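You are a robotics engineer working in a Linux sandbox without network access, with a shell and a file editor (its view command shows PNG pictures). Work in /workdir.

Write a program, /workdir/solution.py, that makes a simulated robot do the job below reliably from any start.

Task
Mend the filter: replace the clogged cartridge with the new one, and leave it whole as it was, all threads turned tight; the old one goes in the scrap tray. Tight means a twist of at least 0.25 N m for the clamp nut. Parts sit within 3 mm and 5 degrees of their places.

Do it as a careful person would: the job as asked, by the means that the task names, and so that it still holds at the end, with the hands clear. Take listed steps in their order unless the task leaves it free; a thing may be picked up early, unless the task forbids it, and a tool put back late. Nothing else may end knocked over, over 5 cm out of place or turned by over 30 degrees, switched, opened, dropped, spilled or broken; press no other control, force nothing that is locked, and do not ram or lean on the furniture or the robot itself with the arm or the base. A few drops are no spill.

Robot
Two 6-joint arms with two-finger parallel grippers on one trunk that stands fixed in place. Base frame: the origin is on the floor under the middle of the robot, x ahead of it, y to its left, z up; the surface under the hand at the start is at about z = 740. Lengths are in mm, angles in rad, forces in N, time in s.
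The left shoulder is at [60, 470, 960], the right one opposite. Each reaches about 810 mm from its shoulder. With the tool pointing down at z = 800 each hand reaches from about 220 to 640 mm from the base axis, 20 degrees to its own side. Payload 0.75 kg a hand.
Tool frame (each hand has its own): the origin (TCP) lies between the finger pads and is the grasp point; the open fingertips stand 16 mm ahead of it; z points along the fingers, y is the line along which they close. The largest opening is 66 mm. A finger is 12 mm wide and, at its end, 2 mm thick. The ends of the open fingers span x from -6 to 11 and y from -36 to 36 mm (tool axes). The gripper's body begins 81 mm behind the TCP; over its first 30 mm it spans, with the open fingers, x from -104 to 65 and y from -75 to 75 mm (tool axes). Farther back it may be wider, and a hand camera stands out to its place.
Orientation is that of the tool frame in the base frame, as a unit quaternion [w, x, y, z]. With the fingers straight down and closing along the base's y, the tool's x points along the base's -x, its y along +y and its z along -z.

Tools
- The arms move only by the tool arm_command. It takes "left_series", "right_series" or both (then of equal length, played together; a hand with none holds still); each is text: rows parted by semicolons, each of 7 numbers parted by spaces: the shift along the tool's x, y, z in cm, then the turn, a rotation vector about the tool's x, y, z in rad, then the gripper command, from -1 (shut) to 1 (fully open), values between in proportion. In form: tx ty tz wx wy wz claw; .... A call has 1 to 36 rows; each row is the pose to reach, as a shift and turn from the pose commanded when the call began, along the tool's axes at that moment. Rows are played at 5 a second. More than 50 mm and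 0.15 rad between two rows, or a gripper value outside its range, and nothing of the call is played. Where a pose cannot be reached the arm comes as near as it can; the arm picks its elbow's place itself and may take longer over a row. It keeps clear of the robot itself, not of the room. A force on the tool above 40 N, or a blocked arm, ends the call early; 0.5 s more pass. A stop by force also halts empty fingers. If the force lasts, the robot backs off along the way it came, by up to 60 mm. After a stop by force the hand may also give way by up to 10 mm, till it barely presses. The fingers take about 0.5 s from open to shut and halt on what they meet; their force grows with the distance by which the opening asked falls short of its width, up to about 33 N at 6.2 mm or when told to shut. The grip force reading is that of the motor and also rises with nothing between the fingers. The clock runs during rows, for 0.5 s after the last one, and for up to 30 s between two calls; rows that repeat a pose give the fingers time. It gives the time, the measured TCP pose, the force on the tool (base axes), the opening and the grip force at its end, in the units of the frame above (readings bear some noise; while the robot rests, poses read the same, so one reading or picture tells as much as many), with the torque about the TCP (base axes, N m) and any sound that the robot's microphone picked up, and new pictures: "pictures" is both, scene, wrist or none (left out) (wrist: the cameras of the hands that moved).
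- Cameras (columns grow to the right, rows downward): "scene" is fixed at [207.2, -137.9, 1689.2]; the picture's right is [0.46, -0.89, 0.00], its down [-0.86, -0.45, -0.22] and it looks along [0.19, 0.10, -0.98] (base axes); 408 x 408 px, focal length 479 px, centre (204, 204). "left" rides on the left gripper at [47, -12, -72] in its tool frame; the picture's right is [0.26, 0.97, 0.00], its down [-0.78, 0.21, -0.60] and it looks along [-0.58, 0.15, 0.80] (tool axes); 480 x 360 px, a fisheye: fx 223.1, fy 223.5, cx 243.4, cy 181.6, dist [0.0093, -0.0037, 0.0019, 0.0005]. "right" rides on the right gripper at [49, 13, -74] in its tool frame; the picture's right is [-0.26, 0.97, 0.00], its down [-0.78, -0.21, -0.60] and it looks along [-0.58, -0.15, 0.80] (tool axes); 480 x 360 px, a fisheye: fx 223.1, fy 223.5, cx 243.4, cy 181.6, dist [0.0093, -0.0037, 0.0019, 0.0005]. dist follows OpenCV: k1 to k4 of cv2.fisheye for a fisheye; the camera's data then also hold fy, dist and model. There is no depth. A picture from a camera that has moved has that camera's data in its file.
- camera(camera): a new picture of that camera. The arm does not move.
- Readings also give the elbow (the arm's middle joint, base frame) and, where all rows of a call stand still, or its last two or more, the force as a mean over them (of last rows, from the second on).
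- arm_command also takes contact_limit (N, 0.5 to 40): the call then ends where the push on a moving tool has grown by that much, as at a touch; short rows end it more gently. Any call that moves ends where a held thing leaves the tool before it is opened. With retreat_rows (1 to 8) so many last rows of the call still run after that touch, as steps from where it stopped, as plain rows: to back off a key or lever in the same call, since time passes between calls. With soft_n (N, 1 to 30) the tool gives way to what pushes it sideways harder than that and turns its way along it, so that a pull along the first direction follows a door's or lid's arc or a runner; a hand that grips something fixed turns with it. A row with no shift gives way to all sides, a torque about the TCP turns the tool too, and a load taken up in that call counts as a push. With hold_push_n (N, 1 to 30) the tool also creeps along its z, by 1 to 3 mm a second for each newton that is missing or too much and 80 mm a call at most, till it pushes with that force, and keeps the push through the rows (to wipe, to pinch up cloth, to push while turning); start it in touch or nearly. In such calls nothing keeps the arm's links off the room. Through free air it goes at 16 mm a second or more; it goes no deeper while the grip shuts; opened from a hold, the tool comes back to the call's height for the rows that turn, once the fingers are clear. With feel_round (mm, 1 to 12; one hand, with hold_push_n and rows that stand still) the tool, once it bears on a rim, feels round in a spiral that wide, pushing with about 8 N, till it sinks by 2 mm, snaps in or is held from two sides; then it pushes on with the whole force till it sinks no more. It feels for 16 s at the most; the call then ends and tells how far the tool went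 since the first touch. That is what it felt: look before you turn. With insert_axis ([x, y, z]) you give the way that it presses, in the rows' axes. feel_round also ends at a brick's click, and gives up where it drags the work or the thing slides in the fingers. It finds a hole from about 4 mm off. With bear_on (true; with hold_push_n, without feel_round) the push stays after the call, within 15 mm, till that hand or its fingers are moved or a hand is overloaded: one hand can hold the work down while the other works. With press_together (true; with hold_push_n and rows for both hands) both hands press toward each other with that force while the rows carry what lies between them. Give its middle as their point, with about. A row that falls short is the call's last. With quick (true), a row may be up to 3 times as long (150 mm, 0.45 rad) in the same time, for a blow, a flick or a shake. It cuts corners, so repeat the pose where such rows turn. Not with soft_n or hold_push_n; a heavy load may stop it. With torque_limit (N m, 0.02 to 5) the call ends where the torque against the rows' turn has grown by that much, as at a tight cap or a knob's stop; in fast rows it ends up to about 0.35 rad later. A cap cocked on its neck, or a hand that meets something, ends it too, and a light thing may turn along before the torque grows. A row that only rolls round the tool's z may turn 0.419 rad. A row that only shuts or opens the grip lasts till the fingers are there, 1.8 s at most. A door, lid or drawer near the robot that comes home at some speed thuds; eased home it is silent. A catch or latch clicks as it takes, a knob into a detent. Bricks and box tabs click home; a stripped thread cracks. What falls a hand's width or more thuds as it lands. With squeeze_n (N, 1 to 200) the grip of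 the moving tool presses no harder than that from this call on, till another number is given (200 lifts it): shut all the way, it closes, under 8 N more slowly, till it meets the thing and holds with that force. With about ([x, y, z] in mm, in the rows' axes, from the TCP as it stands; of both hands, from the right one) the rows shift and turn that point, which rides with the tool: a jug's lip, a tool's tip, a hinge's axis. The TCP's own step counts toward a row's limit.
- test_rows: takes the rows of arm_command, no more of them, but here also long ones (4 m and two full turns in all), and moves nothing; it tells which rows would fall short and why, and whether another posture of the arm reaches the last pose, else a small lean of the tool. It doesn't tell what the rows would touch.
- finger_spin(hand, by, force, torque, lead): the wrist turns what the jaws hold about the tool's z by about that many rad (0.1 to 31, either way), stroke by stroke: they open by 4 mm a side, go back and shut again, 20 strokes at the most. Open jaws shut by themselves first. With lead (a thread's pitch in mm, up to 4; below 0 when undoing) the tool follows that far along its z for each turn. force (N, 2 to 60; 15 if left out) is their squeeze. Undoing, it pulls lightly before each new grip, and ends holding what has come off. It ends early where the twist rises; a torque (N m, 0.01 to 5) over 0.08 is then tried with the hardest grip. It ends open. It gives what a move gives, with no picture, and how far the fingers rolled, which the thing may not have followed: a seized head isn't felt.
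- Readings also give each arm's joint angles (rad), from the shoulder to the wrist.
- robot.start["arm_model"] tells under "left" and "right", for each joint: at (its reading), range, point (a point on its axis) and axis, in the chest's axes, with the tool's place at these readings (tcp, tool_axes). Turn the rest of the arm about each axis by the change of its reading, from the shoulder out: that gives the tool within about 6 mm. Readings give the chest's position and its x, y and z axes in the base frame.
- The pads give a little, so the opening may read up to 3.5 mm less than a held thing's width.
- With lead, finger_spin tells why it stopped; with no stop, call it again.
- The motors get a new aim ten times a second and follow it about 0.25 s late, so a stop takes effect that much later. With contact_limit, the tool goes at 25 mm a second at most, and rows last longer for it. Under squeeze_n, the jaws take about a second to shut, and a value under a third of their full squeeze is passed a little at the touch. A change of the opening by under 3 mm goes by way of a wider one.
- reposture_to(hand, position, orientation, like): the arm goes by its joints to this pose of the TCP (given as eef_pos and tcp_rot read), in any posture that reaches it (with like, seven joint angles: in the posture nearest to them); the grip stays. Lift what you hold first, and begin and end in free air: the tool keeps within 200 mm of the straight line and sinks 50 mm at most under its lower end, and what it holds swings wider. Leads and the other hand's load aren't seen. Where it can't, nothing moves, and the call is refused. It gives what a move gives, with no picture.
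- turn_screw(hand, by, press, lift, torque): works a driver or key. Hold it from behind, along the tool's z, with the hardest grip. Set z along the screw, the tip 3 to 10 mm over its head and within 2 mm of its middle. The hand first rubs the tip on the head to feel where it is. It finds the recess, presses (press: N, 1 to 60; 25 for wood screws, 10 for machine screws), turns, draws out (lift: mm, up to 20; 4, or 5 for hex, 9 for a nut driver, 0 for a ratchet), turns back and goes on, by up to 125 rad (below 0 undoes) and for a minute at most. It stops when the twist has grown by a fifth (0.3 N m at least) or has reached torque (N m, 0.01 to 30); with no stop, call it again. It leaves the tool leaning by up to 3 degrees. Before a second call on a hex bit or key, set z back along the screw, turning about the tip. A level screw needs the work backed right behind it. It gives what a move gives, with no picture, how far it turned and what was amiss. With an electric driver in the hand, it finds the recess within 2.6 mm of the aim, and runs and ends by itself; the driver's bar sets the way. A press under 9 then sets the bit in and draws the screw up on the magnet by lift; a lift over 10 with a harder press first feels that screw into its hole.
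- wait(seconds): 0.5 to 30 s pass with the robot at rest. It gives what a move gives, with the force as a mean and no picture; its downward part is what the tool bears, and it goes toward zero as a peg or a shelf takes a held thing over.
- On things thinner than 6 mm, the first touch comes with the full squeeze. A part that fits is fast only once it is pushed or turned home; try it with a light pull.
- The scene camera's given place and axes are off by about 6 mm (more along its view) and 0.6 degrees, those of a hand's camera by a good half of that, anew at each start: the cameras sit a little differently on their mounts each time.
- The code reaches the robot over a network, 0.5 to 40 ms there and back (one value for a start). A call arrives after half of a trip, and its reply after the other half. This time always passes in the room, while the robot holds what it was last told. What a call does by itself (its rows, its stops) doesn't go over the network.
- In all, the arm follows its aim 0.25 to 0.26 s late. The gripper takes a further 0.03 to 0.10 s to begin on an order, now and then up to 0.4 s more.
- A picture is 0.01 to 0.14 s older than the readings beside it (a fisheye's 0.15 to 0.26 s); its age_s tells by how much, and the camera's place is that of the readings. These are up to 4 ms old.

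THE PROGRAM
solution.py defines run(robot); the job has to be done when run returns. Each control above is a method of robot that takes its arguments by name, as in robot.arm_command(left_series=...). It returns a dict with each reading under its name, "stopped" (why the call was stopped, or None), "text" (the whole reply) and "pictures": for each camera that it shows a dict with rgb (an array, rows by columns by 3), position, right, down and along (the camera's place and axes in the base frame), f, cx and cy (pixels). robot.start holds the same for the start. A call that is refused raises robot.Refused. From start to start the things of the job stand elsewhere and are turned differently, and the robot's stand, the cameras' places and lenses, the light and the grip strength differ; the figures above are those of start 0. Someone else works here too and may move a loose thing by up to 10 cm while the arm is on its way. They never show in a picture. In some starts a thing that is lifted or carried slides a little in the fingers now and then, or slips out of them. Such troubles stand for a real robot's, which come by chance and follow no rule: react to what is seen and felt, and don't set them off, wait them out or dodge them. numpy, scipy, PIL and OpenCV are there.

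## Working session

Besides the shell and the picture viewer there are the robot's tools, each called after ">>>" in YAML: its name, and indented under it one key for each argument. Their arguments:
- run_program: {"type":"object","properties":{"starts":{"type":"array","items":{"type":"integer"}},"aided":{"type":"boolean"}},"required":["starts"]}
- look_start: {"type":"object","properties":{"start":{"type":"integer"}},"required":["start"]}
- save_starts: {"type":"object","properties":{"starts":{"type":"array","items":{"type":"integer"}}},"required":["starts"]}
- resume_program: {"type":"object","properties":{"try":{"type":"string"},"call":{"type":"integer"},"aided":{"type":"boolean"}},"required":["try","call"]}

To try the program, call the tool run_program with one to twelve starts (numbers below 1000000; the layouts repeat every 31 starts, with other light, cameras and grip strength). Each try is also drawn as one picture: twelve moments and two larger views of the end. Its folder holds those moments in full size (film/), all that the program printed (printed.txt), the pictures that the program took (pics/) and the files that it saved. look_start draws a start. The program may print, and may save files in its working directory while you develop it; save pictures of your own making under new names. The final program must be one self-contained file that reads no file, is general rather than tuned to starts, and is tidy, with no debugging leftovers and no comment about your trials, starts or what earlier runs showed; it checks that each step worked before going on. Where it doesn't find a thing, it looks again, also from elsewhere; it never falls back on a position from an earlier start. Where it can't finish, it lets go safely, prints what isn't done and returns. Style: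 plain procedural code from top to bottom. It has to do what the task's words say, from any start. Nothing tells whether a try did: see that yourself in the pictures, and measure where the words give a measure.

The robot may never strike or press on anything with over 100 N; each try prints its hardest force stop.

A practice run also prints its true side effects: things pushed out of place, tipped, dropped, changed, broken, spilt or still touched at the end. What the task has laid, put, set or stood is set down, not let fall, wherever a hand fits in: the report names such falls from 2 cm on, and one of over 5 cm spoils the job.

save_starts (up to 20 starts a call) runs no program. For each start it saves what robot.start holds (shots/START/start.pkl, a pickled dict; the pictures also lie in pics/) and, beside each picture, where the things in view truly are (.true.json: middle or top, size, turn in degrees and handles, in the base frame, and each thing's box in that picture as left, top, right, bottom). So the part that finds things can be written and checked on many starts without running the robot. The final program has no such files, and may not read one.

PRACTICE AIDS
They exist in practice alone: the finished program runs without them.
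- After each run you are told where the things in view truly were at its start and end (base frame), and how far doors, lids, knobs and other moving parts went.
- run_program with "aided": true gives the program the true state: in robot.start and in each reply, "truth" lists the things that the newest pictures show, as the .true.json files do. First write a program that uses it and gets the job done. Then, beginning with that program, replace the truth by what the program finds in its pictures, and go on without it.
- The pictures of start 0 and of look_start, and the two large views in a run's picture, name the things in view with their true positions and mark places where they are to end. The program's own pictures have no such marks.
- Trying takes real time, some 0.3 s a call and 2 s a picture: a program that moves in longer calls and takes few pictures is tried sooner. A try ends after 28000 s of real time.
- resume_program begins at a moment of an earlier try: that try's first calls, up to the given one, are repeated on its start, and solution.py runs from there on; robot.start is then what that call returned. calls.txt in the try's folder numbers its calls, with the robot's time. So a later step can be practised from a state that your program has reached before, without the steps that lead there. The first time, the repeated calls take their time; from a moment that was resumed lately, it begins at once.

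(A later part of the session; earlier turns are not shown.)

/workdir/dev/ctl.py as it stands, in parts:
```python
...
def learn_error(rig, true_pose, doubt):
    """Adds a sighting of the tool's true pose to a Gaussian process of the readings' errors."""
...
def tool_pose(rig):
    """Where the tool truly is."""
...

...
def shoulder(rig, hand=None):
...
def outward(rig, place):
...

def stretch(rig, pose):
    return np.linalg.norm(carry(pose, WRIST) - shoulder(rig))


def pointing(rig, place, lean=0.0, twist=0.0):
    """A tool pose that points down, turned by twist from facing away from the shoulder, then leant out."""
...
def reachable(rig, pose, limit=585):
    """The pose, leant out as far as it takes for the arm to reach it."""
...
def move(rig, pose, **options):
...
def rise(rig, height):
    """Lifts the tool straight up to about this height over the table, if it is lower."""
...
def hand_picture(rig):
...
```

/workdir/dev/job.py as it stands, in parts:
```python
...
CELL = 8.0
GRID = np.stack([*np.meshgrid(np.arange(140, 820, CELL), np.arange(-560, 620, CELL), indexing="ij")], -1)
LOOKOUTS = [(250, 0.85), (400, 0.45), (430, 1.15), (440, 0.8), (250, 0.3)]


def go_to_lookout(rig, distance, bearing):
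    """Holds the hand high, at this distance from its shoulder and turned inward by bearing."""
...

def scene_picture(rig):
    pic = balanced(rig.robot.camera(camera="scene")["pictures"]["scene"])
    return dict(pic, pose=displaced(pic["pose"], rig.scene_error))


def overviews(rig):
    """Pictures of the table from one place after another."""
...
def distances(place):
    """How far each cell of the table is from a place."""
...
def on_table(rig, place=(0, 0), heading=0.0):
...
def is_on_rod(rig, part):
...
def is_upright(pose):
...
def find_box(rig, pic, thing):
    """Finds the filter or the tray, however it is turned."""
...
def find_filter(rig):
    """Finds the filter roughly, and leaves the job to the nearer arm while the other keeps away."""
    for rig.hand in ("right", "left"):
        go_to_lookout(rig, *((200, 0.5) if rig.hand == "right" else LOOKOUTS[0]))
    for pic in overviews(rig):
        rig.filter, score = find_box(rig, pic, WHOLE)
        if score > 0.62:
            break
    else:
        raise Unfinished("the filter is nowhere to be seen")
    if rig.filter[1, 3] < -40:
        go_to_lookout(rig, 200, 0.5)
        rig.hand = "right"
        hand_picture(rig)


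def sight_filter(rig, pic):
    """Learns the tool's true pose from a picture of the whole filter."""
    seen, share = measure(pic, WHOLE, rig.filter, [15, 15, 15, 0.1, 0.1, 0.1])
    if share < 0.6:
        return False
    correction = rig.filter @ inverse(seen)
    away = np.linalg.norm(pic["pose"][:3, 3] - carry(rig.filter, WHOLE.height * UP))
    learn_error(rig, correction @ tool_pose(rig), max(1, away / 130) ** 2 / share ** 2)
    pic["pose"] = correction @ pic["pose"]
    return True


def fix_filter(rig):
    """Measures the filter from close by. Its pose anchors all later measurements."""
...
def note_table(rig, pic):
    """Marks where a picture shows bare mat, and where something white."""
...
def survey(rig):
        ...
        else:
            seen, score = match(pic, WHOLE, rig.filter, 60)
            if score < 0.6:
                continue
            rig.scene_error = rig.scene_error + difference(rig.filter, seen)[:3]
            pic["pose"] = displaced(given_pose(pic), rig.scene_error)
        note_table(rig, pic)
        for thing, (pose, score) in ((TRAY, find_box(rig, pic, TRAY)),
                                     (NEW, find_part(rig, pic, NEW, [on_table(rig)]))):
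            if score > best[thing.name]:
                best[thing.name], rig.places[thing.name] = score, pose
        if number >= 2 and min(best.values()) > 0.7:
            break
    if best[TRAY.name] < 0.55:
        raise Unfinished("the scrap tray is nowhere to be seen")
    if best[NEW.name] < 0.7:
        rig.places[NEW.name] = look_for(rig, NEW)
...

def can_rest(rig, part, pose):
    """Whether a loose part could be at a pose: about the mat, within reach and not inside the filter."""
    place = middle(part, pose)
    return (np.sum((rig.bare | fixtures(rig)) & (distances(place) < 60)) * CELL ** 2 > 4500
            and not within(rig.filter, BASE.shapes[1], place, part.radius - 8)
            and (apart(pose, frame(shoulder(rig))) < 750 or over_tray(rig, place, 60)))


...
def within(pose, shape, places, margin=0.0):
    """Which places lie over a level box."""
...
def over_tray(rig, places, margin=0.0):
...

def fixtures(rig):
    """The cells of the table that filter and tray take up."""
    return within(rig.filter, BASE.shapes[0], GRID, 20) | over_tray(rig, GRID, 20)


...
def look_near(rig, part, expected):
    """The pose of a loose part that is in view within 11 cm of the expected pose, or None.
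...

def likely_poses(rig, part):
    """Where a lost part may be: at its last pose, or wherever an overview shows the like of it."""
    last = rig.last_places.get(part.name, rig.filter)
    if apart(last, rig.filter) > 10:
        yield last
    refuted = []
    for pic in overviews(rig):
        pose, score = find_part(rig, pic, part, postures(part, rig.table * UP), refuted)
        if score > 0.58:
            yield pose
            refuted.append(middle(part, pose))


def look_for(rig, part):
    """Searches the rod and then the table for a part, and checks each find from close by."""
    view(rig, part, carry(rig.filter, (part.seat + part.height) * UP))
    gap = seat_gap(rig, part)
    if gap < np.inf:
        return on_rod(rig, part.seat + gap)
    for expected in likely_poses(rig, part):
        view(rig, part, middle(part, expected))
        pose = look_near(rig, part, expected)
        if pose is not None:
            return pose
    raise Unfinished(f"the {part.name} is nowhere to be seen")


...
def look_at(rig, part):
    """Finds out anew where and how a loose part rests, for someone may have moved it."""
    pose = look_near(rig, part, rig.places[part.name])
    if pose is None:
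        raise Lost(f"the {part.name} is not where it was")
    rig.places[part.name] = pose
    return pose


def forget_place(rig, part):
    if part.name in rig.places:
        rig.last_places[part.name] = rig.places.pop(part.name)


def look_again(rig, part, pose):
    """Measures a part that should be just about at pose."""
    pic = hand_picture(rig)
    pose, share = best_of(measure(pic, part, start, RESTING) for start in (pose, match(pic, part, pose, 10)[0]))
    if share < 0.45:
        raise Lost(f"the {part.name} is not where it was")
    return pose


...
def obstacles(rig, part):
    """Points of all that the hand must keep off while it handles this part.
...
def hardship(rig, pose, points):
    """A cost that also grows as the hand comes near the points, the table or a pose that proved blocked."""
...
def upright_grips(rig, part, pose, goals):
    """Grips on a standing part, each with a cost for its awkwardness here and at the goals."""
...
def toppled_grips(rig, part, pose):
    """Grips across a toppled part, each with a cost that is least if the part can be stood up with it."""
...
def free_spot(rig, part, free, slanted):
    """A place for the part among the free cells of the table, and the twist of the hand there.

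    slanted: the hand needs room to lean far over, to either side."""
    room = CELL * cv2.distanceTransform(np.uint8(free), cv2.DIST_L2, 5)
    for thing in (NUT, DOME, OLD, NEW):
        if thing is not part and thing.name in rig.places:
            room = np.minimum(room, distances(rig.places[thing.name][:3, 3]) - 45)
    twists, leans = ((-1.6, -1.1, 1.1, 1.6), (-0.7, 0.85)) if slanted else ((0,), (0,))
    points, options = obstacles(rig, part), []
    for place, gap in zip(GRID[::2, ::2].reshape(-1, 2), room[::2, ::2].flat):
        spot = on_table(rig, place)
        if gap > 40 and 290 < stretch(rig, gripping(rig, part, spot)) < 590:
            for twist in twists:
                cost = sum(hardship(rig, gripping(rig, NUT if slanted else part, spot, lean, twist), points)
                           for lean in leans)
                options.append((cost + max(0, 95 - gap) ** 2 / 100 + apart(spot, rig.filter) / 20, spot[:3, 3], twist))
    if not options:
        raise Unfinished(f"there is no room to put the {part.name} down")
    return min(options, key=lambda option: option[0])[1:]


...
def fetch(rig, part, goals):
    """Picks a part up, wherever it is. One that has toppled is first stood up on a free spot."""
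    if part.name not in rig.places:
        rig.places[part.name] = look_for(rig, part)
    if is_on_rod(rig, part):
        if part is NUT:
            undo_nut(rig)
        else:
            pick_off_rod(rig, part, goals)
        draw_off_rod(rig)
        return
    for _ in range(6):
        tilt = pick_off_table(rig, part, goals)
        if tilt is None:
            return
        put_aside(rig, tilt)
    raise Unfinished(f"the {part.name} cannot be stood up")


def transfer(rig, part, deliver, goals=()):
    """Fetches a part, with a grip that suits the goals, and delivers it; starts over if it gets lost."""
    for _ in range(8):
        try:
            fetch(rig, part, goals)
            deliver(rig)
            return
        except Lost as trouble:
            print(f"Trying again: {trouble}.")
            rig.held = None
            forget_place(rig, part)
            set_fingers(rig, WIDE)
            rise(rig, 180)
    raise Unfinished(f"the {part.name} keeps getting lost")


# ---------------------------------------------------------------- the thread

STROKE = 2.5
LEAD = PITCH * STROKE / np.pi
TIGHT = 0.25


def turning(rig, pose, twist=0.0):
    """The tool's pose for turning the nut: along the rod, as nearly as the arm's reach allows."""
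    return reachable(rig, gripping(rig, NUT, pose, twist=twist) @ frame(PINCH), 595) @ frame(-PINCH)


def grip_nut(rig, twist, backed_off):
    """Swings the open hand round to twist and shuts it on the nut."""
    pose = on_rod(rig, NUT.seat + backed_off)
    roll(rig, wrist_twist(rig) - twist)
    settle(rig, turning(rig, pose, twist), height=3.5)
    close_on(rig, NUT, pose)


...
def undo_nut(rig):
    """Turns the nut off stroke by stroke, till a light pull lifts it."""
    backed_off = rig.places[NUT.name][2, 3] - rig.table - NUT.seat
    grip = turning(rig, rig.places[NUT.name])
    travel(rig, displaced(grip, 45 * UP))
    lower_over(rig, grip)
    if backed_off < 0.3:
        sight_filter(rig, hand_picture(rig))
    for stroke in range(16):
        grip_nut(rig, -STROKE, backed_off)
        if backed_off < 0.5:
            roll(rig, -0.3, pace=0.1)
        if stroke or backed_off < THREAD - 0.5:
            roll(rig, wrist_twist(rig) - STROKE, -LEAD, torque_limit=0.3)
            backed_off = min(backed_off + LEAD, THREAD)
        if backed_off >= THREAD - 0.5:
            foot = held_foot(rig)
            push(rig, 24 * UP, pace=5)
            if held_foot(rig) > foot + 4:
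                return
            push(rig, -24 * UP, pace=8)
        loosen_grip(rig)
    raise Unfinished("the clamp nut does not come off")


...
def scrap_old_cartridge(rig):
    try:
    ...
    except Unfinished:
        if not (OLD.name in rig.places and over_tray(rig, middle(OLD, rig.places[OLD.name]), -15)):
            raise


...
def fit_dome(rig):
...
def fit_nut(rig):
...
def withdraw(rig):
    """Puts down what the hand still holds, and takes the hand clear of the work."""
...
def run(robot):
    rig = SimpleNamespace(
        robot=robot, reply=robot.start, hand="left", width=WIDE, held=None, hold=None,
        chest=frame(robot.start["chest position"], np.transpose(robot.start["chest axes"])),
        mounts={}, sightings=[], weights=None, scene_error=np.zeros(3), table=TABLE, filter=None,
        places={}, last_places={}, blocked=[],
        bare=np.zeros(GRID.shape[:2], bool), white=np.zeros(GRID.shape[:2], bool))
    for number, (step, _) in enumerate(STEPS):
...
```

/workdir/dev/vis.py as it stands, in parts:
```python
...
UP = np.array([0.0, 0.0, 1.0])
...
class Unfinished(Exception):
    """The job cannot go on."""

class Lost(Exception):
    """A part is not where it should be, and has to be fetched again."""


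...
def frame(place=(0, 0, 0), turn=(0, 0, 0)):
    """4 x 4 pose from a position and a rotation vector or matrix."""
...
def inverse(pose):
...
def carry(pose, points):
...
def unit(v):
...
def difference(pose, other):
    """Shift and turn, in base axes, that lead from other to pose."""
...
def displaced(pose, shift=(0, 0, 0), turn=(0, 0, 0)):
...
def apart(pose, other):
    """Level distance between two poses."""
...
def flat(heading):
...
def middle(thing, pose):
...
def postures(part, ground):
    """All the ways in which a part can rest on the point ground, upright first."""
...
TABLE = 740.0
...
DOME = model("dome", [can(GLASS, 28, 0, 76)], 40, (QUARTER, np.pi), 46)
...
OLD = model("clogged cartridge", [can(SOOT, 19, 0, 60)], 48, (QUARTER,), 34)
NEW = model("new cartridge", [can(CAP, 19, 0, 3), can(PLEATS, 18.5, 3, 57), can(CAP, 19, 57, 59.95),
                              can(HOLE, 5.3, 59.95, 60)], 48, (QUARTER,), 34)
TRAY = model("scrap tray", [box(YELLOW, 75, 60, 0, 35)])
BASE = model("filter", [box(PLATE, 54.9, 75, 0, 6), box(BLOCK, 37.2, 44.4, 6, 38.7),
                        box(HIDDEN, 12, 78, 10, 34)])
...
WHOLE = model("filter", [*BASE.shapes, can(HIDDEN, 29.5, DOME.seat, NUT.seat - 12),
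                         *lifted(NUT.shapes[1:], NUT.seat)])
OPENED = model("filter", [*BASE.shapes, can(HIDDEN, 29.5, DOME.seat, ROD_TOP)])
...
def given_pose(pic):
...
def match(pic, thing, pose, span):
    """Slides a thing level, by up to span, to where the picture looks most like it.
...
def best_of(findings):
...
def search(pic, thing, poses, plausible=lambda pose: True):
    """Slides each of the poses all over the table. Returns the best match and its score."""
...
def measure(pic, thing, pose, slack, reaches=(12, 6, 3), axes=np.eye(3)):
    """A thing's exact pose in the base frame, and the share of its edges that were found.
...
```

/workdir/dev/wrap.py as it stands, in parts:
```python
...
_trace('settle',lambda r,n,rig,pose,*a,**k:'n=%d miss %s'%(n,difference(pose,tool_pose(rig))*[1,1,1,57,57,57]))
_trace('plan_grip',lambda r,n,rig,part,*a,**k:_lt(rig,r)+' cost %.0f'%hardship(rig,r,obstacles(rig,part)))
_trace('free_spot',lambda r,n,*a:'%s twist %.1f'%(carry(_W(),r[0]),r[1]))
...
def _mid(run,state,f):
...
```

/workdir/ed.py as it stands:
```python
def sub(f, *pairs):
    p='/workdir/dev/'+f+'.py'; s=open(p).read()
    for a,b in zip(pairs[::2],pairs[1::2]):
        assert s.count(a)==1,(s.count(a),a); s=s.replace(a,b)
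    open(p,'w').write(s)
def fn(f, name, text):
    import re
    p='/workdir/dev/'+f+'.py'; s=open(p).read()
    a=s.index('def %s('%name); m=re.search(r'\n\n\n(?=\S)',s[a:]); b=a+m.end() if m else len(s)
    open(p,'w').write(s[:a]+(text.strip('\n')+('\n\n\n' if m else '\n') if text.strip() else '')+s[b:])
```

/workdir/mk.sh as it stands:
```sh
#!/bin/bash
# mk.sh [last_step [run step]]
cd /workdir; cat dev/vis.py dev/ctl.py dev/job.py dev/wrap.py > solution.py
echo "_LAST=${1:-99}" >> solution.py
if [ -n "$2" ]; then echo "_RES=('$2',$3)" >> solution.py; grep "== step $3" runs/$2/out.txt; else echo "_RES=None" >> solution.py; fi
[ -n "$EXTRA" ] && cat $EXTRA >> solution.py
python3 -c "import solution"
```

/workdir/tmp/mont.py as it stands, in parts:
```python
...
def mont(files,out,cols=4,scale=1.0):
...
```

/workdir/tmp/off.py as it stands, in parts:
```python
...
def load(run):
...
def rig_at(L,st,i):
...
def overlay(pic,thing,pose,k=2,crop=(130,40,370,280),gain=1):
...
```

```bash
cd /workdir && cat > tmp/e13.py <<'E'
import sys; sys.path.insert(0,'/workdir')
from ed import *
sub('vis','''class Lost(Exception):''','''class OutOfReach(Unfinished):
    """The arm in use cannot see or get at a part."""


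class Lost(Exception):''')
sub('job','''(440, 0.8), (250, 0.3)]
''','''(440, 0.8), (250, 0.3)]
OTHER = {"left": "right", "right": "left"}
''','''def scene_picture(rig):''','''def change_hands(rig):
    """Takes the arm out of the way and brings the other one forward."""
    go_to_lookout(rig, 200, 0.5)
    rig.hand = OTHER[rig.hand]
    go_to_lookout(rig, *LOOKOUTS[0])


def scene_picture(rig):''','''    for rig.hand in ("right", "left"):
        go_to_lookout(rig, *((200, 0.5) if rig.hand == "right" else LOOKOUTS[0]))
''','''    change_hands(rig)
''','''    if rig.filter[1, 3] < -40:
        go_to_lookout(rig, 200, 0.5)
        rig.hand = "right"
        hand_picture(rig)
''','''    if apart(rig.filter, frame(shoulder(rig))) > apart(rig.filter, frame(shoulder(rig, OTHER[rig.hand]))) + 25:
        change_hands(rig)
        hand_picture(rig)
    rig.worker = rig.hand
''')
fn('job','sight_filter','''
def sight_filter(rig, pic, thing):
    """Learns the tool's true pose from a picture of the filter, whole or opened."""
    guess, reaches = rig.filter, (12, 6, 3)
    if not rig.sightings[rig.hand]:
        guess, reaches = match(pic, thing, guess, 70)[0], (20, *reaches)
    seen, share = measure(pic, thing, guess, [15, 15, 15, 0.1, 0.1, 0.1], reaches)
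    if share > (0.6 if thing is WHOLE else 0.8) and rig.mounts[rig.hand][1] > 0.7:
        correction = rig.filter @ inverse(seen)
        away = np.linalg.norm(pic["pose"][:3, 3] - carry(rig.filter, WHOLE.height * UP))
        learn_error(rig, correction @ tool_pose(rig), max(1, away / 130) ** 2 / share ** 2)
        pic["pose"] = correction @ pic["pose"]
''')
fn('job','survey','''
def note_place(rig, part, pose):
    """Notes where a part has been found. The table under it is bare once it has gone."""
    rig.places[part.name] = pose
    rig.bare |= (distances(middle(part, pose)) < 32) & ~fixtures(rig)


def calibrate(rig, thing):
    """Sights the filter from several postures of the arm."""
    out = flat(outward(rig, rig.filter[:3, 3]))
    for back, aside, height, lean in ((40, -60, 190, 0), (25, 0, 180, 0.4), (30, 70, 190, 0.1),
                                      (70, 0, 170, 0), (0, 0, 215, 0.1)):
        place = carry(rig.filter, height * UP) - back * out + aside * np.cross(UP, out)
        move(rig, reachable(rig, pointing(rig, place, lean)))
        pic = hand_picture(rig)
        sight_filter(rig, pic, thing)
        if rig.sightings[rig.hand]:
            note_table(rig, pic)
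    if len(rig.sightings[rig.hand]) < 3:
        raise Unfinished(f"the {rig.hand} arm could not be calibrated on the filter")


def survey(rig):
    """Finds filter, tray and new cartridge, calibrates the arm and maps the free mat."""
    find_filter(rig)
    fix_filter(rig)
    calibrate(rig, WHOLE)
    best = {TRAY.name: 0.0, NEW.name: 0.0}
    for number, pic in enumerate(overviews(rig)):
        if "fingers" in pic:
            sight_filter(rig, pic, WHOLE)
        else:
            seen, score = match(pic, WHOLE, rig.filter, 60)
            if score < 0.6:
                continue
            rig.scene_error = rig.scene_error + difference(rig.filter, seen)[:3]
            pic["pose"] = displaced(given_pose(pic), rig.scene_error)
        note_table(rig, pic)
        for thing, (pose, score) in ((TRAY, find_box(rig, pic, TRAY)),
                                     (NEW, search(pic, NEW, [on_table(rig)], lambda p: can_rest(rig, NEW, p)))):
            if score > best[thing.name]:
                best[thing.name], rig.places[thing.name] = score, pose
        if number >= 2 and min(best.values()) > 0.7:
            break
    if min(best.values()) < 0.55:
        raise Unfinished(f"the {min(best, key=best.get)} is nowhere to be seen")
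    note_place(rig, NEW, rig.places[NEW.name])
''')
fn('job','can_rest','''
def can_rest(rig, part, pose):
    """Whether a loose part could be at a pose: about the free table, and not inside the filter."""
    place = middle(part, pose)
    return (np.sum((rig.bare | fixtures(rig)) & (distances(place) < 60)) * CELL ** 2 > 4500
            and not within(rig.filter, BASE.shapes[1], place, part.radius - 8))
''')
fn('job','find_part','')
fn('job','likely_poses','''
def likely_poses(rig, part):
    """Where a lost part may be: at its last pose, or wherever an overview shows the like of it within reach."""
    refuted = []

    def worth_a_look(pose):
        place = middle(part, pose)
        return (can_rest(rig, part, pose) and all(np.linalg.norm(place - other) > 35 for other in refuted)
                and (apart(pose, frame(shoulder(rig))) < 750 or over_tray(rig, place, 60)))
    if part.name in rig.last_places and worth_a_look(rig.last_places[part.name]):
        yield rig.last_places[part.name]
    for pic in overviews(rig):
        pose, score = search(pic, part, postures(part, rig.table * UP), worth_a_look)
        if score > 0.58:
            yield pose
            refuted.append(middle(part, pose))
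''')
fn('job','look_at','')
sub('job','''def forget_place(rig, part):
    if part.name in rig.places:
        rig.last_places[part.name] = rig.places.pop(part.name)


''','','''def calibrate(rig, thing):''','''def forget_place(rig, part):
    if part.name in rig.places:
        rig.last_places[part.name] = rig.places.pop(part.name)


def calibrate(rig, thing):''','''        raise Lost(f"the {part.name} is not where it was")
    return pose
''','''        raise Lost(f"the {part.name} is not where it was")
    return pose


def look_at(rig, part):
    """Finds out anew where and how a loose part rests, for someone may have moved it."""
    pose = look_near(rig, part, rig.places[part.name])
    rig.places[part.name] = look_again(rig, part, rig.places[part.name]) if pose is None else pose
    return rig.places[part.name]
''','raise Unfinished(f"the {part.name} is nowhere to be seen")','raise OutOfReach(f"the {rig.hand} hand does not find the {part.name}")')
fn('job','plan_grip','''
def best_grip(rig, part, pose, goals):
    """The easiest grip on a part, and its hardship."""
    points = obstacles(rig, part)
    grips = upright_grips(rig, part, pose, goals) if is_upright(pose) else toppled_grips(rig, part, pose)
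    return min(((grip, hardship(rig, grip, points), extra) for grip, extra in grips),
               key=lambda option: option[1] + option[2])[:2]


def plan_grip(rig, part, pose, goals):
    """The grip to take, unless there is none or the idle arm has a far easier one."""
    grip, cost = best_grip(rig, part, pose, goals)
    limit = 180
    if cost > 60 and rig.hand == rig.worker and not is_on_rod(rig, part):
        helper = SimpleNamespace(**{**vars(rig), "hand": OTHER[rig.hand]})
        limit = min(limit, 60 + best_grip(helper, part, pose, ())[1])
    if cost > limit:
        raise OutOfReach(f"the {rig.hand} hand cannot get at the {part.name}")
    return grip
''')
sub('job','        rig.places[part.name] = look_for(rig, part)','        note_place(rig, part, look_for(rig, part))',
'''            rise(rig, 180)
    raise Unfinished(f"the {part.name} keeps getting lost")
''','''            rise(rig, 180)
        except OutOfReach as trouble:
            if rig.hand != rig.worker or part is OLD and is_scrapped(rig):
                raise
            print(f"Trying the other arm: {trouble}.")
            bring_over(rig, part)
    raise Unfinished(f"the {part.name} keeps getting lost")


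def bring_over(rig, part):
    """Has the idle arm fetch a part and park it within reach of the working arm."""
    change_hands(rig)
    if not rig.sightings[rig.hand]:
        hand_picture(rig)
        calibrate(rig, OPENED)
        for lookout in LOOKOUTS[2::-1]:
            go_to_lookout(rig, *lookout)
            pic = hand_picture(rig)
            sight_filter(rig, pic, OPENED)
            note_table(rig, pic)
    transfer(rig, part, park)
    change_hands(rig)
''','sight_filter(rig, hand_picture(rig))','sight_filter(rig, hand_picture(rig), WHOLE)',
'''        if not (OLD.name in rig.places and over_tray(rig, middle(OLD, rig.places[OLD.name]), -15)):
''','''        if not is_scrapped(rig):
''','''def fixtures(rig):''','''def is_scrapped(rig):
    return OLD.name in rig.places and over_tray(rig, middle(OLD, rig.places[OLD.name]), -15)


def fixtures(rig):''',
'hand="left", width','hand="right", worker=None, width','''sightings=[], weights=None, scene_error=np.zeros(3), table=TABLE, filter=None,
        places''','''sightings={"left": [], "right": []}, weights={}, scene_error=np.zeros(3),
        table=TABLE, filter=None, places''',
'''            for twist in twists:
''','''            remote = apart(spot, rig.filter) / 20 + max(0, apart(spot, frame(shoulder(rig, rig.worker))) - 590) / 3
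            for twist in twists:
''','''** 2 / 100 + apart(spot, rig.filter) / 20, spot''','''** 2 / 100 + remote, spot''')
E
python3 tmp/e13.py; cat > tmp/t21.py <<'E'
from off import *
ims=[]
for r,ii,part in(('027_start20',(167,180,194),S.DOME),('027_start19',(174,194),S.NEW)):
    L,st=load(r)
    for i in ii:
        rig,pic,W,T=rig_at(L,st,i);e=rig.places[part.name]
        fits=[S.measure(pic,part,s,S.RESTING) for s in(e,S.match(pic,part,e,10)[0])]
        print(r,i,[(round(s,2),S.difference(p,e)[:3]) for p,s in fits])
        ims.append(overlay(pic,part,S.best_of(fits)[0],1,(40,0,440,360)))
L,st=load('027_start12')
for i in [i for i in st if L[i][2]['camera']=='scene'][-1:]:
    rig,pic,W,T=rig_at(L,st,i);p,s=S.search(pic,S.DOME,S.postures(S.DOME,rig.table*S.UP),lambda p:p[1,3]<-100);print(s,S.middle(S.DOME,p))
    ims.append(np.uint8(np.clip(pic['colour'][48:,8:,::-1],0,255)))
mont(ims,'tmp/a.png',3,1)
E
python3 tmp/t21.py; grep -h -m1 "search.*filter" runs/025*/out.txt runs/027*/out.txt | cut -c1-60 | tr '\n' ';'
```

```text
027_start20 167 [(0.48, array([-0.65, -0.89,  0.19])), (0.26, array([-14.3 ,   4.01,   0.02]))]
027_start20 180 [(0.52, array([-1.6 , -0.45,  0.05])), (0.26, array([-16.54,   5.15,   0.01]))]
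027_start20 194 [(0.67, array([-0.49, -3.68,  3.77])), (0.68, array([-0.47, -3.7 ,  3.76]))]
027_start19 174 [(0.3, array([ 3.39,  1.56, -0.28])), (0.14, array([29.63, 15.12,  0.62]))]
027_start19 194 [(0.61, array([ 1.78,  1.83, -0.51])), (0.61, array([ 1.78,  1.83, -0.51]))]
0.845577628752463 [ 316.17 -280.14  766.91]
#5 search 0.86 filter at [482.2  62.1 812. ] tilt 0 hd 0;#5 search 0.88 filter at [478.5  74.2 812. ] tilt 0 hd 0;#5 search 0.87 filter at [433.7  98.5 812. ] tilt 0 hd 0;#5 search 0.89 filter at [410.2  42.1 812. ] tilt 0 hd 0;#5 search 0.89 filter at [422.2  48.9 812. ] tilt 0 hd 0;#5 search 0.83 filter at [399.4  94.9 812. ] tilt 0 hd 0;#5 search 0.81 filter at [411.8  62.  812. ] tilt 0 hd 0;#5 search 0.83 filter at [464.9 106.5 812. ] tilt 0 hd 0;#5 search 0.87 filter at [481.5  62.3 812. ] tilt 0 hd 0;#5 search 0.86 filter at [409.9  21.2 812. ] tilt 0 hd 0;#5 search 0.87 filter at [405.9  51.7 812. ] tilt 0 hd 0;#5 search 0.86 filter at [417.7  47.4 812. ] tilt 0 hd 0;#5 search 0.84 filter at [424.7  73.3 812. ] tilt 0 hd 0;#5 search 0.85 filter at [426.9 -44.8 812. ] tilt 0 hd 0;#5 search 0.85 filter at [433.2  72.9 812. ] tilt 0 hd 0;#5 search 0.87 filter at [415.2  20.9 812. ] tilt 0 hd 0;#4 search 0.84 filter at [393.7 115.8 812. ] tilt 0 hd 0;#5 search 0.85 filter at [422.2  29.9 812. ] tilt 0 hd 0;#5 search 0.78 filter at [412.2  61.9 812. ] tilt 0 hd 0;#5 search 0.80 filter at [389.9 -66.5 812. ] tilt 0 hd 0;#5 search 0.82 filter at [391.4 120.9 812. ] tilt 0 hd 0;
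```

View /workdir/tmp/a.png

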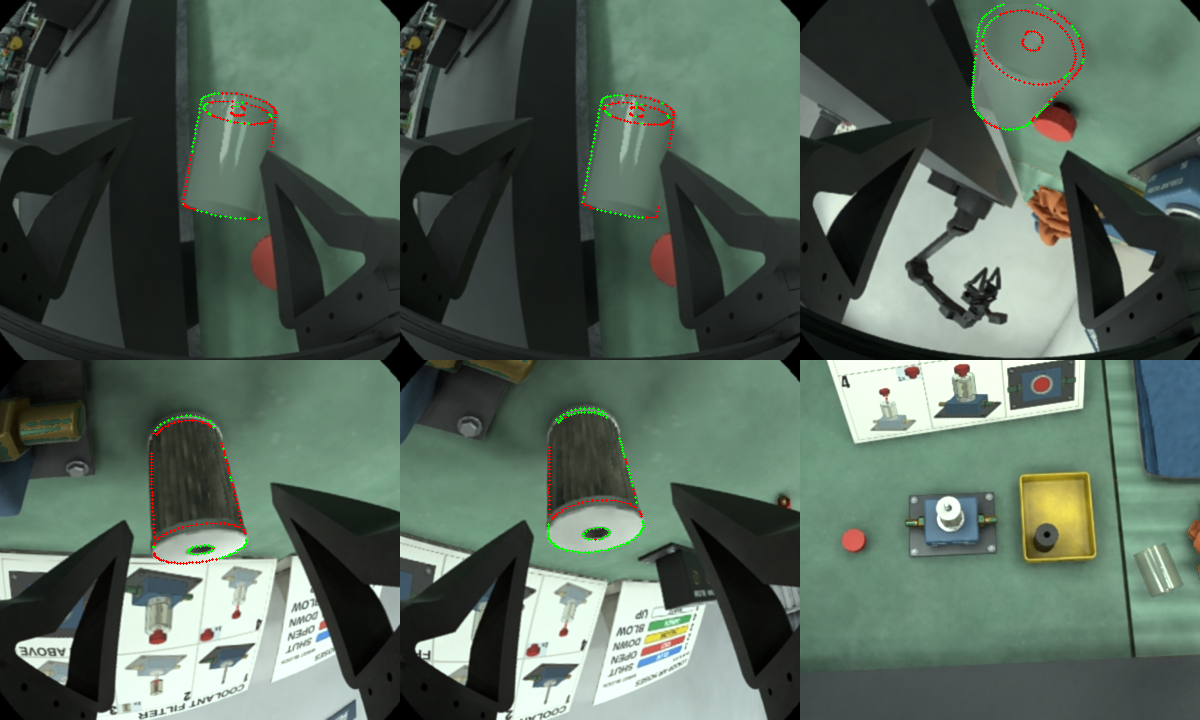

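```bash
cd /workdir && cat > tmp/t22.py <<'E'
from off import *
import glob
from multiprocessing import Pool
NM={'dome':'filter dome'}
def f(r):
    try: L,st=load(r)
    except Exception: return r,[],None
    out=[];sc=None
    if 'truth' not in L[0][3]: return r,[],None
    c=[t for t in L[0][3]['truth'] if t['name']=='clamp nut'][0]['centre']
    for i in st:
        tag=L[i][1]
        if tag.startswith('survey') and L[i][2]['camera']=='scene' and sc is None:
            rig,pic,W,T=rig_at(L,st,i);pic['pose']=S.given_pose(pic)
            if rig.filter is not None:
                g=rig.filter.copy();g[:3,3]=(c[0]+25,c[1]-35,740);p,s=S.match(pic,S.WHOLE,g,70);sc=(s,*(p[:2,3]-c[:2]))
        if 'pick_off_table/look_again' not in tag: continue
        part={'fit_new':S.NEW,'fit_dom':S.DOME,'fit_nut':S.NUT,'take_nu':S.NUT,'take_do':S.DOME,'scrap_o':S.OLD}[tag[:7]]
        rig,pic,W,T=rig_at(L,st,i);e=rig.places[part.name]
        def sh(e): return S.best_of(S.measure(pic,part,s,S.RESTING) for s in(e,S.match(pic,part,e,10)[0]))
        t=T.get(NM.get(part.name,part.name));p,s=sh(e)
        d=np.linalg.norm(S.carry(W,S.middle(part,e))-t['centre']) if t else 99
        err=np.linalg.norm(S.carry(W,S.middle(part,p))-t['centre']) if t else 99
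        out.append((part.name,d<8,s,err,r,i))
        x=-S.tool_pose(rig)[:3,0]*[1,1,0]
        out.append((part.name,False,sh(S.displaced(e,-70*S.unit(x)))[1],0,r,i))
    return r,out,sc
with Pool(8) as p: R=p.map(f,[os.path.basename(x) for k in('017','020','021','022','023','025') for x in sorted(glob.glob(f'runs/{k}*'))])
O=[o for r in R for o in r[1]]
for n in set(o[0] for o in O):
    print(n,'true',len([o for o in O if o[0]==n and o[1]]),np.sort([o[2] for o in O if o[0]==n and o[1]])[:8],'err',np.sort([o[3] for o in O if o[0]==n and o[1]])[-3:],'false',np.sort([o[2] for o in O if o[0]==n and not o[1]])[-8:])
sc=np.array([r[2] for r in R if r[2]]);print(len(sc),np.sort(sc[:,0])[:5],np.sort(np.abs(sc[:,2]))[-8:])
E
python3 tmp/t22.py
```

```text
dome true 54 [0.68 0.68 0.69 0.69 0.69 0.69 0.7  0.7 ] err [2.43 2.44 2.78] false [0.3  0.35 0.36 0.4  0.41 0.42 0.43 0.43]
clamp nut true 49 [0.54 0.58 0.62 0.66 0.8  0.82 0.85 0.86] err [2.86 3.19 6.97] false [0.   0.   0.06 0.07 0.11 0.15 0.2  0.22]
clogged cartridge true 4 [0.84 0.85 0.95 1.  ] err [0.72 1.81 3.33] false [0.06 0.07 0.16 0.4 ]
new cartridge true 45 [0.5  0.55 0.62 0.64 0.68 0.68 0.69 0.71] err [2.16 2.96 6.19] false [0.06 0.09 0.09 0.11 0.16 0.21 0.23 0.76]
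52 [0.34 0.44 0.57 0.61 0.73] [11.99 13.4  13.79 14.14 15.69 15.7  15.7  17.02]
```

```bash
cd /workdir && python3 - <<'E'
from ed import *
sub('job','''    if share < 0.45:
        raise Lost(f"the {part.name} is not where''','''    if share < (0.47 if part is DOME else 0.28):
        raise Lost(f"the {part.name} is not where''',
'''    if apart(rig.filter, frame(shoulder(rig))) > apart(rig.filter, frame(shoulder(rig, OTHER[rig.hand]))) + 25:
''','''    pose, _ = best_of([match(scene_picture(rig), WHOLE, rig.filter, 70), (rig.filter, 0.55)])
    if reach(rig, pose) > reach(rig, pose, OTHER[rig.hand]) + 25:
''','apart(pose, frame(shoulder(rig))) < 750','reach(rig, pose) < 750','apart(spot, frame(shoulder(rig, rig.worker)))','reach(rig, spot, rig.worker)')
sub('ctl','''def stretch(rig, pose):
''','''def reach(rig, pose, hand=None):
    """Level distance of a pose from the shoulder."""
    return apart(pose, frame(shoulder(rig, hand)))


def stretch(rig, pose):
    """Distance of the wrist from the shoulder with the tool at a pose."""
''')
E
cat > tmp/x.py <<'E'
def _exp(rig):
    fit_dome(rig);fit_nut(rig);print('Done');withdraw(rig)
_mid('027_start12',204,_exp)
E
EXTRA=tmp/x.py ./mk.sh; cat tmp/drop.py; cat tmp/s1.py
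```

```text
_fetch=fetch;_stretch=stretch;_pit=put_in_tray
def _start_no():
    key='%.1f %.1f %.1f'%(*_S.spy.start['left_eef_pos'][:2],_S.spy.start['pictures']['scene']['f'])
    for k in range(100):
        try:
            fd=_os.open('/workdir/tmp/slots/%d'%k,_os.O_CREAT|_os.O_EXCL|_os.O_WRONLY);_os.write(fd,key.encode());_os.close(fd);return k
        except FileExistsError:
            if open('/workdir/tmp/slots/%d'%k).read()==key: return k
_done=set();_S.more=0
def stretch(rig,pose): return _stretch(rig,pose)+_S.more
def put_in_tray(rig):
    for k,(name,w,lift,side,tilt) in enumerate(_S.sc):
        if name=='TRAY' and k not in _done:
            _done.add(k);rig.places[TRAY.name]=displaced(rig.places[TRAY.name],(*side,0),tilt*UP);print('Trying FAKE tray',side)
    _pit(rig)
def fetch(rig,part,goals):
    if not hasattr(_S,'sc'):
        _S.sc=_SCEN[_start_no()%len(_SCEN)]
        for name,w,lift,side,tilt in _S.sc:
            if w=='lean': _S.lean=lift-_stretch(rig,gripping(rig,NUT,on_rod(rig,116)));print('Trying LEAN',lift)
    _S.more=getattr(_S,'lean',0)*(part is NUT)
    where='rod' if is_on_rod(rig,part) else 'table'
    for k,(name,w,lift,side,tilt) in enumerate(_S.sc):
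        if globals()[name] is part and w=='move' and where=='table' and k not in _done:
            _done.add(k);rig.places[part.name]=displaced(rig.places[part.name],(*side,0));print('Trying FAKE move',name,side)
    _fetch(rig,part,goals)
    for k,(name,w,lift,side,tilt) in enumerate(_S.sc):
        if globals()[name] is part and w==where and k not in _done:
            _done.add(k)
            x=tool_pose(rig)[:3,1]
            push(rig,lift*UP,pace=20)
            push(rig,np.array([*side,0.]),tilt*x)
            claw,rig.held=rig.width,None
            set_fingers(rig,66);rig.robot.wait(seconds=2)
            print('Trying FORCED',name,w,lift,tilt,_tr(part.name))
            rig.width,rig.held=claw,part
            return
_SCEN=[[('DOME','table',30,(0,0),0.8)],[('DOME','table',30,(0,0),-0.6),('DOME','table',30,(0,0),0.0)],[('DOME','table',45,(0,0),0),('NUT','table',45,(0,0),0)],
[('DOME','table',35,(0,0),0.3),('NUT','table',35,(0,0),0)],
[('NUT','rod',8,(3,-6),-0.1)],[('OLD','rod',0,(-20,-160),0)]]
```

>>> resume_program:
  try: "027_start12"
  call: 204
  aided: true

```text
start 12: the program ran to its end; ended at 884 s after 467 calls; force stops 4, the hardest at 50 N; side effects: none; picture: runs/028_start12/film.png
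truly, at the start (base frame, mm): new cartridge middle [514.0, -12.0, 770.0], turned 98.0 degrees; filter dome middle [415.0, 60.0, 818.0], turned -90.0 degrees; clamp nut middle [415.0, 60.0, 870.0], turned -90.0 degrees; clogged cartridge middle [415.0, 60.0, 818.0], turned -90.0 degrees; scrap top [415.0, -120.0, 744.0], turned -90.0 degrees; scrap tray middle [415.0, -120.0, 757.0], turned -90.0 degrees
truly, at the end (base frame, mm): new cartridge middle [416.0, 60.0, 818.0], turned 119.0 degrees; filter dome middle [316.0, 20.0, 778.0], turned -130.0 degrees; clamp nut middle [389.0, 226.0, 754.0], turned -108.0 degrees; clogged cartridge middle [378.0, -87.0, 774.0], turned -106.0 degrees; scrap top [415.0, -111.0, 744.0], turned -92.0 degrees; orange work t-shirt middle [359.0, -459.0, 782.0], its own corners (two of the hem, then the upper outer ends) [[404.0, -364.0, 742.0], [257.0, -430.0, 742.0], [264.0, -481.0, 753.0], [408.0, -425.0, 741.0]], the middle of its top edge [264.0, -498.0, 742.0], 12% lying open; scrap tray middle [415.0, -111.0, 757.0], turned -92.0 degrees
Trying the other arm: the left hand does not find the dome.
Trying again: the dome is not where it was.
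Trying again: the dome is not where it was.
Trying again: the dome is not where it was.
Stopped: the dome cannot be stood up. Not done: test.
```

```bash
cd /workdir && sed -n '/other arm/,$p' runs/028_start12/out.txt | grep -v -E "settle|lower_to|ease_down" | sed 's/ F \[[^]]*\]//; s/ foot .*//' | uniq | cut -c1-150 | head -90
```

```text
Trying the other arm: the left hand does not find the dome.
#41 measure_mount 0.98 [ 49.6  11.7 -73.3]
#44 measure_mount 1.00 [ 49.6  11.9 -73.3]
#44 measure 1.00 moved [-2.   5.9 -4.  -3.  -1.2  2.7]
#47 measure 0.96 moved [ 2.1 -0.1 -1.6 -0.3  0.9 -0.1]
#50 measure 0.99 moved [ 0.2 -2.7 -2.5  1.   0.5  0.2]
#53 measure 0.95 moved [ 1.7  0.7 -2.3 -0.2  0.8  0.3]
#56 measure 1.00 moved [ 0.3 -0.1 -0.2  0.1 -0.1  0.2]
#59 measure 1.00 moved [ 0.6  4.4  1.3  0.5 -0.6  0. ]
#62 measure 0.95 moved [ 0.2 -1.3 -2.8  0.6 -2.2 -0.2]
#65 measure 1.00 moved [8.  3.9 4.  0.1 0.1 0.1]
#68 seat_gap inf [315.0, -281.0, 769.0]
#71 recognise 0.00 dome at [307.5  89.5 776.9] tilt 0 hd 0 err [ -7.5 370.5   7.9] tilt 90
#71 recognise 0.00 dome at [203.  137.1 776.9] tilt 0 hd 0 err [-112.   418.1    7.9] tilt 90
#71 recognise 0.00 dome at [200.1 132.  776.9] tilt 0 hd 0 err [-114.9  413.     7.9] tilt 90
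#75 search 0.93 dome at [ 303.3 -283.2  776.9] tilt 0 hd 0 err [-11.7  -2.2   7.9] tilt 90
#78 recognise 0.50 dome at [ 315.8 -279.9  766.5] tilt 90 hd 14 err [ 0.8  1.1 -2.5] tilt 90
#78 plan_grip lean 0.75 twist -0.38 stretch 463 cost 10
#82 recognise 0.35 dome at [ 320.  -282.4  767. ] tilt 90 hd -155 err [ 5.  -1.4 -2. ] tilt 90
#84 look_again RAISED the dome is not where it was t391 tcp [ 350.5 -271.6  840.2] ax [-38.   -8.7] op 65.9
Trying again: the dome is not where it was.
#89 seat_gap inf [315.0, -281.0, 769.0]
#92 recognise 0.49 dome at [ 316.2 -281.   766.7] tilt 90 hd -157 err [ 1.2 -0.  -2.3] tilt 90
#92 plan_grip lean 0.75 twist -0.23 stretch 468 cost 39
#96 recognise 0.35 dome at [ 320.8 -282.6  766.7] tilt 90 hd 24 err [ 5.8 -1.6 -2.3] tilt 90
#98 look_again RAISED the dome is not where it was t408 tcp [ 348.6 -266.7  838.4] ax [-36.  -14.9] op 65.9
Trying again: the dome is not where it was.
#103 seat_gap inf [315.0, -281.0, 769.0]
#106 recognise 0.46 dome at [ 315.2 -280.3  766.2] tilt 90 hd -159 err [ 0.2  0.7 -2.8] tilt 90
#106 plan_grip lean 0.75 twist -0.26 stretch 467 cost 34
#111 recognise 0.35 dome at [ 310.4 -284.5  766.8] tilt 90 hd 9 err [-4.6 -3.5 -2.2] tilt 90
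#113 look_again RAISED the dome is not where it was t425 tcp [ 348.2 -266.3  840.8] ax [-36.2 -13.7] op 65.9
Trying again: the dome is not where it was.
#118 seat_gap inf [315.0, -281.0, 769.0]
#121 recognise 0.58 dome at [ 315.9 -279.2  766.6] tilt 90 hd 17 err [ 0.9  1.8 -2.4] tilt 90
#121 plan_grip lean 0.75 twist -0.32 stretch 466 cost 21
#126 recognise 0.40 dome at [ 311.4 -287.   766.7] tilt 90 hd 24 err [-3.6 -6.  -2.3] tilt 90
#131 look_again dome at [ 309.9 -287.4  763.6] tilt 89 hd 22 err [-5.1 -6.4 -5.4] tilt 90
#133 close_on t448 tcp [ 321.8 -281.8  770.4] ax [-35.9 -15.7] op 57.6
#133 free_spot [ 284.  -208.   738.9] twist 1.1
#138 check_hold [31.5  0.  41.3] [-41.5  -0. ] dome at [ 272.1 -178.6  906. ] tilt 46 hd 114 err [-4.9  1.4 -0. ] tilt 134
#138 free_spot [220.   16.  738.9] twist 1.6
#144 check_hold [31.5  0.  41.3] [-41.5  -0. ] dome at [192.1  29.8 903.7] tilt 46 hd 164 err [-4.9  1.8 -2.3] tilt 134
#150 let_go t476 tcp [232.9   7.9 825.1] ax [-40.7  11.4] op 66.2
#150 plan_grip lean 0.00 twist -1.20 stretch 516 cost 0
#156 recognise 0.45 dome at [222.4  17.8 777.1] tilt 180 hd -71 err [-0.6  1.8 -0.9] tilt 180
#156 plan_grip lean 0.88 twist 1.39 stretch 512 cost 3
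#163 recognise 0.39 dome at [221.8  15.1 776.2] tilt 180 hd 31 err [-1.2 -0.9 -1.8] tilt 180
#169 look_again dome at [218.8  15.4 776.3] tilt 180 hd -6 err [-3.2 -2.6 -1.7] tilt 180
#171 close_on t502 tcp [224.8  12.2 774.3] ax [-38.3  21.6] op 56.7
#171 free_spot [ 284.  -208.   738.9] twist 1.1
#178 check_hold [-34.8   0.  -20.1] [44.2 -0. ] dome at [ 267.6 -169.8  916.6] tilt 130 hd -67 err [-4.4 -0.8  1.6] tilt 130
#178 free_spot [220.   16.  738.9] twist 1.6
#185 check_hold [-34.8   0.  -20.1] [44.2 -0. ] dome at [183.2  32.7 914.4] tilt 129 hd -16 err [-3.8  0.7  0.4] tilt 130
#193 free_spot [316.   16.  738.9] twist -1.6
#200 check_hold [-34.8   0.  -20.1] [44.2 -0. ] dome at [352.5  -6.  910.3] tilt 129 hd 150 err [-0.5 -2.  -0.7] tilt 130
#208 free_spot [ 380.  -224.   738.9] twist 1.6
#214 check_hold [-34.8   0.  -20.1] [44.2 -0. ] dome at [ 356.5 -193.3  918.2] tilt 129 hd -49 err [-3.5 -2.3  2.2] tilt 130
#214 free_spot [ 332.  -304.   738.9] twist 1.6
#220 check_hold [-31.9   0.2 -18.9] [43.4 -0.1] dome at [ 310.7 -271.2  913. ] tilt 131 hd -56 err [-3.3 -4.2  1. ] tilt 131
#226 let_go t575 tcp [ 326.4 -296.6  815.1] ax [ 18.5 -32.9] op 66.0
#226 plan_grip lean 0.69 twist 1.61 stretch 341 cost 10
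#229 recognise 0.53 dome at [ 335.5 -301.1  766.2] tilt 90 hd -58 err [-4.5 -2.1 -2.8] tilt 90
#234 look_again dome at [ 329.9 -300.9  764.1] tilt 90 hd -56 err [-10.1  -1.9  -4.9] tilt 90
#238 close_on t587 tcp [ 331.  -302.2  770.6] ax [ 20.6 -30.6] op 56.2
#238 free_spot [ 284.  -208.   738.9] twist 1.1
#243 check_hold [-34.8   0.  -20.3] [44.  0.] dome at [ 269.2 -165.   916.7] tilt 131 hd -67 err [-5.8  2.   0.7] tilt 132
#243 free_spot [220.   16.  738.9] twist 1.6
#250 check_hold [-34.8   0.  -20.3] [44.  0.] dome at [184.2  30.3 914.7] tilt 130 hd -16 err [-6.8  1.3 -1.3] tilt 131
#258 free_spot [316.   16.  738.9] twist -1.6
#265 check_hold [-31.4  -0.  -23.5] [41.4  0.8] dome at [351.5  -3.  917.1] tilt 133 hd 148 err [ 1.5 -3.  -0.9] tilt 131
#272 free_spot [ 380.  -224.   738.9] twist 1.6
#278 check_hold [-31.4  -0.  -23.5] [41.4  0.8] dome at [ 356.6 -195.8  920.7] tilt 134 hd -50 err [-3.4 -2.8  2.7] tilt 130
#278 free_spot [ 332.  -304.   738.9] twist 1.6
#284 check_hold [-32.5  -0.2 -22.9] [41.2  0.7] dome at [ 310.5 -270.2  916.2] tilt 134 hd -57 err [-5.5 -1.2  2.2] tilt 130
#292 let_go t656 tcp [ 328.7 -299.5  815.1] ax [ 19.9 -34.9] op 66.2
#292 plan_grip lean 0.69 twist 1.61 stretch 341 cost 10
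#295 recognise 0.56 dome at [ 332.5 -304.8  766.6] tilt 90 hd -56 err [-8.5 -3.8 -2.4] tilt 90
#300 look_again dome at [ 331.9 -303.6  765. ] tilt 90 hd -55 err [-10.1  -2.6  -3. ] tilt 90
#304 close_on t668 tcp [ 333.3 -305.   771.3] ax [ 20.9 -30.1] op 55.7
#304 free_spot [ 284.  -208.   738.9] twist 1.1
#309 check_hold [-35.2   0.  -20.7] [44.2 -0. ] dome at [ 270.7 -164.2  915.8] tilt 130 hd -67 err [-4.3  0.8  0.8] tilt 131
#309 free_spot [220.   16.  738.9] twist 1.6
#315 check_hold [-35.2   0.  -20.7] [44.2 -0. ] dome at [182.9  31.4 916.6] tilt 130 hd -16 err [-5.1  1.4 -1.4] tilt 131
#322 free_spot [316.   16.  738.9] twist -1.6
#329 check_hold [-32.1   0.  -21.2] [42.5  0.7] dome at [350.4  -2.7 910.2] tilt 132 hd 149 err [ 1.4 -2.7 -1.8] tilt 129
#336 free_spot [ 380.  -224.   738.9] twist 1.6
#343 check_hold [-32.1  -0.2 -20.3] [41.2  1.2] dome at [ 357.6 -193.1  916.4] tilt 134 hd -51 err [-4.4 -2.1 -0.6] tilt 127
#343 free_spot [ 332.  -304.   738.9] twist 1.6
#349 check_hold [-32.4  -0.3 -20.2] [41.1  1.6] dome at [ 311.3 -271.   914.1] tilt 134 hd -58 err [-5.7 -1.   0.1] tilt 127
```

```bash
cd /workdir && sed -n '/^#185 check/,/^#208 free/p' runs/028_start12/out.txt | sed 's/ foot .*//' | cut -c1-200; grep -i -E "above|force on|blocked" runs/028_start12/out.txt | cut -c1-220 | sed 's/ foot .*//'; cat > tmp/t23.py <<'E'
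from off import *
L,st=load(sys.argv[1]);ims=[]
def hmap(rig,part):
    P=S.obstacles(rig,part);H=np.zeros(S.GRID.shape[:2])
    ij=np.clip(np.round((P[:,:2]-S.GRID[0,0])/8).astype(int),0,np.array(H.shape)-1);np.maximum.at(H,(ij[:,0],ij[:,1]),P[:,2]-rig.table)
    im=cv2.applyColorMap(np.uint8(np.clip(H,0,255)),cv2.COLORMAP_JET);im[H==0]=90;im[(H==0)&rig.bare]=255
    return im[::-1,::-1]
for i in map(int,sys.argv[2:]):
    rig,pic,W,T=rig_at(L,st,i)
    if not ims: ims.append(cv2.resize(hmap(rig,S.DOME)[:,-114:],(480,360),interpolation=0))
    ims.append(np.uint8(np.clip(pic['colour'][...,::-1],0,255)))
mont(ims,'tmp/a.png',3,0.8)
E
python3 tmp/t23.py 028_start12 82 131 138 185 200
```

```text
#185 check_hold [-34.8   0.  -20.1] [44.2 -0. ] dome at [183.2  32.7 914.4] tilt 129 hd -16 err [-3.8  0.7  0.4] tilt 130
   #188 settle/nudge/push  ["right hand out of reach, approached as far as the arm can: row 1 (row 1: the arm would meet the robot's body; short by 6.0 mm and 0.0 rad)"] t527 tcp [219.9  15.2 825.2] a
#188 settle n=2 miss [ 1.7  0.5 -6.6  0.4 -0.1 -0.3]
   #189 settle/nudge/push  ["right hand out of reach, approached as far as the arm can: row 1 (row 1: the arm would meet the robot's body; short by 7.0 mm and 0.0 rad)"] t528 tcp [219.9  15.1 825.1] a
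   #190 settle/nudge/push  ["right hand out of reach, approached as far as the arm can: row 1 (row 1: the arm would meet the robot's body; short by 7.0 mm and 0.0 rad)"] t528 tcp [219.9  15.1 825. ] a
   #191 settle/nudge/push  ["right hand out of reach, approached as far as the arm can: row 1 (row 1: the arm would meet the robot's body; short by 8.0 mm and 0.0 rad)"] t529 tcp [219.8  15.1 824.9] a
#191 settle n=3 miss [  1.8   0.6 -35.3   0.4   0.1  -0.3]
   #192 lower_to/move/push  ["right hand out of reach, approached as far as the arm can: row 1 (row 1: the arm would meet the robot's body; short by 4.0 mm and 0.0 rad)"] t530 tcp [219.8  15.1 824.9] 
   #193 lower_to/move/push  ["right hand out of reach, approached as far as the arm can: row 1 (row 1: the arm would meet the robot's body; short by 4.0 mm and 0.0 rad)"] t530 tcp [219.8  15.1 824.9] 
#193 lower_to t530 tcp [219.8  15.1 824.9] ax [ 34.8 -11.7] op 56.5 F [-0.3 -0.4  3.7]
#193 free_spot [316.   16.  738.9] twist -1.6
#200 check_hold [-34.8   0.  -20.1] [44.2 -0. ] dome at [352.5  -6.  910.3] tilt 129 hd 150 err [-0.5 -2.  -0.7] tilt 130
#203 settle n=2 miss [ 1.  -0.1  0.  -0.2 -0.2 -0.3]
   #206 settle/nudge/push row 2 (right hand): the force on the tool passed its limit at 40 N (the readings  t549 tcp [316.2  16.5 801.9] ax [-32.8  17.3] op 56.5 F [-6.  -7.4  1.8]
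#206 settle n=3 miss [ -1.5   0.4 -12.3  -1.2  -0.1  -1.1]
   #207 lower_to/move/push row 3 (right hand): touch  t550 tcp [316.4  16.5 801.7] ax [-32.8  17.4] op 56.5 F [-1.3 -1.1  1.8]
   #208 lower_to/move/push row 2 (right hand): touch  t551 tcp [316.4  16.2 801.8] ax [-32.7  17.2] op 56.5 F [-4.7 -5.5  2.4]
#208 lower_to t551 tcp [316.4  16.2 801.8] ax [-32.7  17.2] op 56.5 F [-4.7 -5.5  2.4]
#208 free_spot [ 380.  -224.   738.9] twist 1.6
   #206 settle/nudge/push row 2 (right hand): the force on the tool passed its limit at 40 N (the readings  t549 tcp [316.2  16.5 801.9] ax [-32.8  17.3] op 56.5 F [-6.  -7.4  1.8]
   #270 settle/nudge/push row 2 (right hand): the force on the tool passed its limit at 50 N (the readings  t628 tcp [314.7  15.2 805.8] ax [-35.8  18. ] op 56.2 F [-2.8 -5.7  4.6]
   #334 settle/nudge/push row 2 (right hand): the force on the tool passed its limit at 42 N (the readings  t709 tcp [317.2  14.7 804. ] ax [-34.6  17.7] op 55.7 F [-2.5 -5.6  3.6]
   #398 settle/nudge/push row 3 (right hand): the force on the tool passed its limit at 46 N (the readings  t791 tcp [317.5  17.1 809.8] ax [-32.3  17.5] op 55.6 F [-3.3 -6.2  4.3]
```

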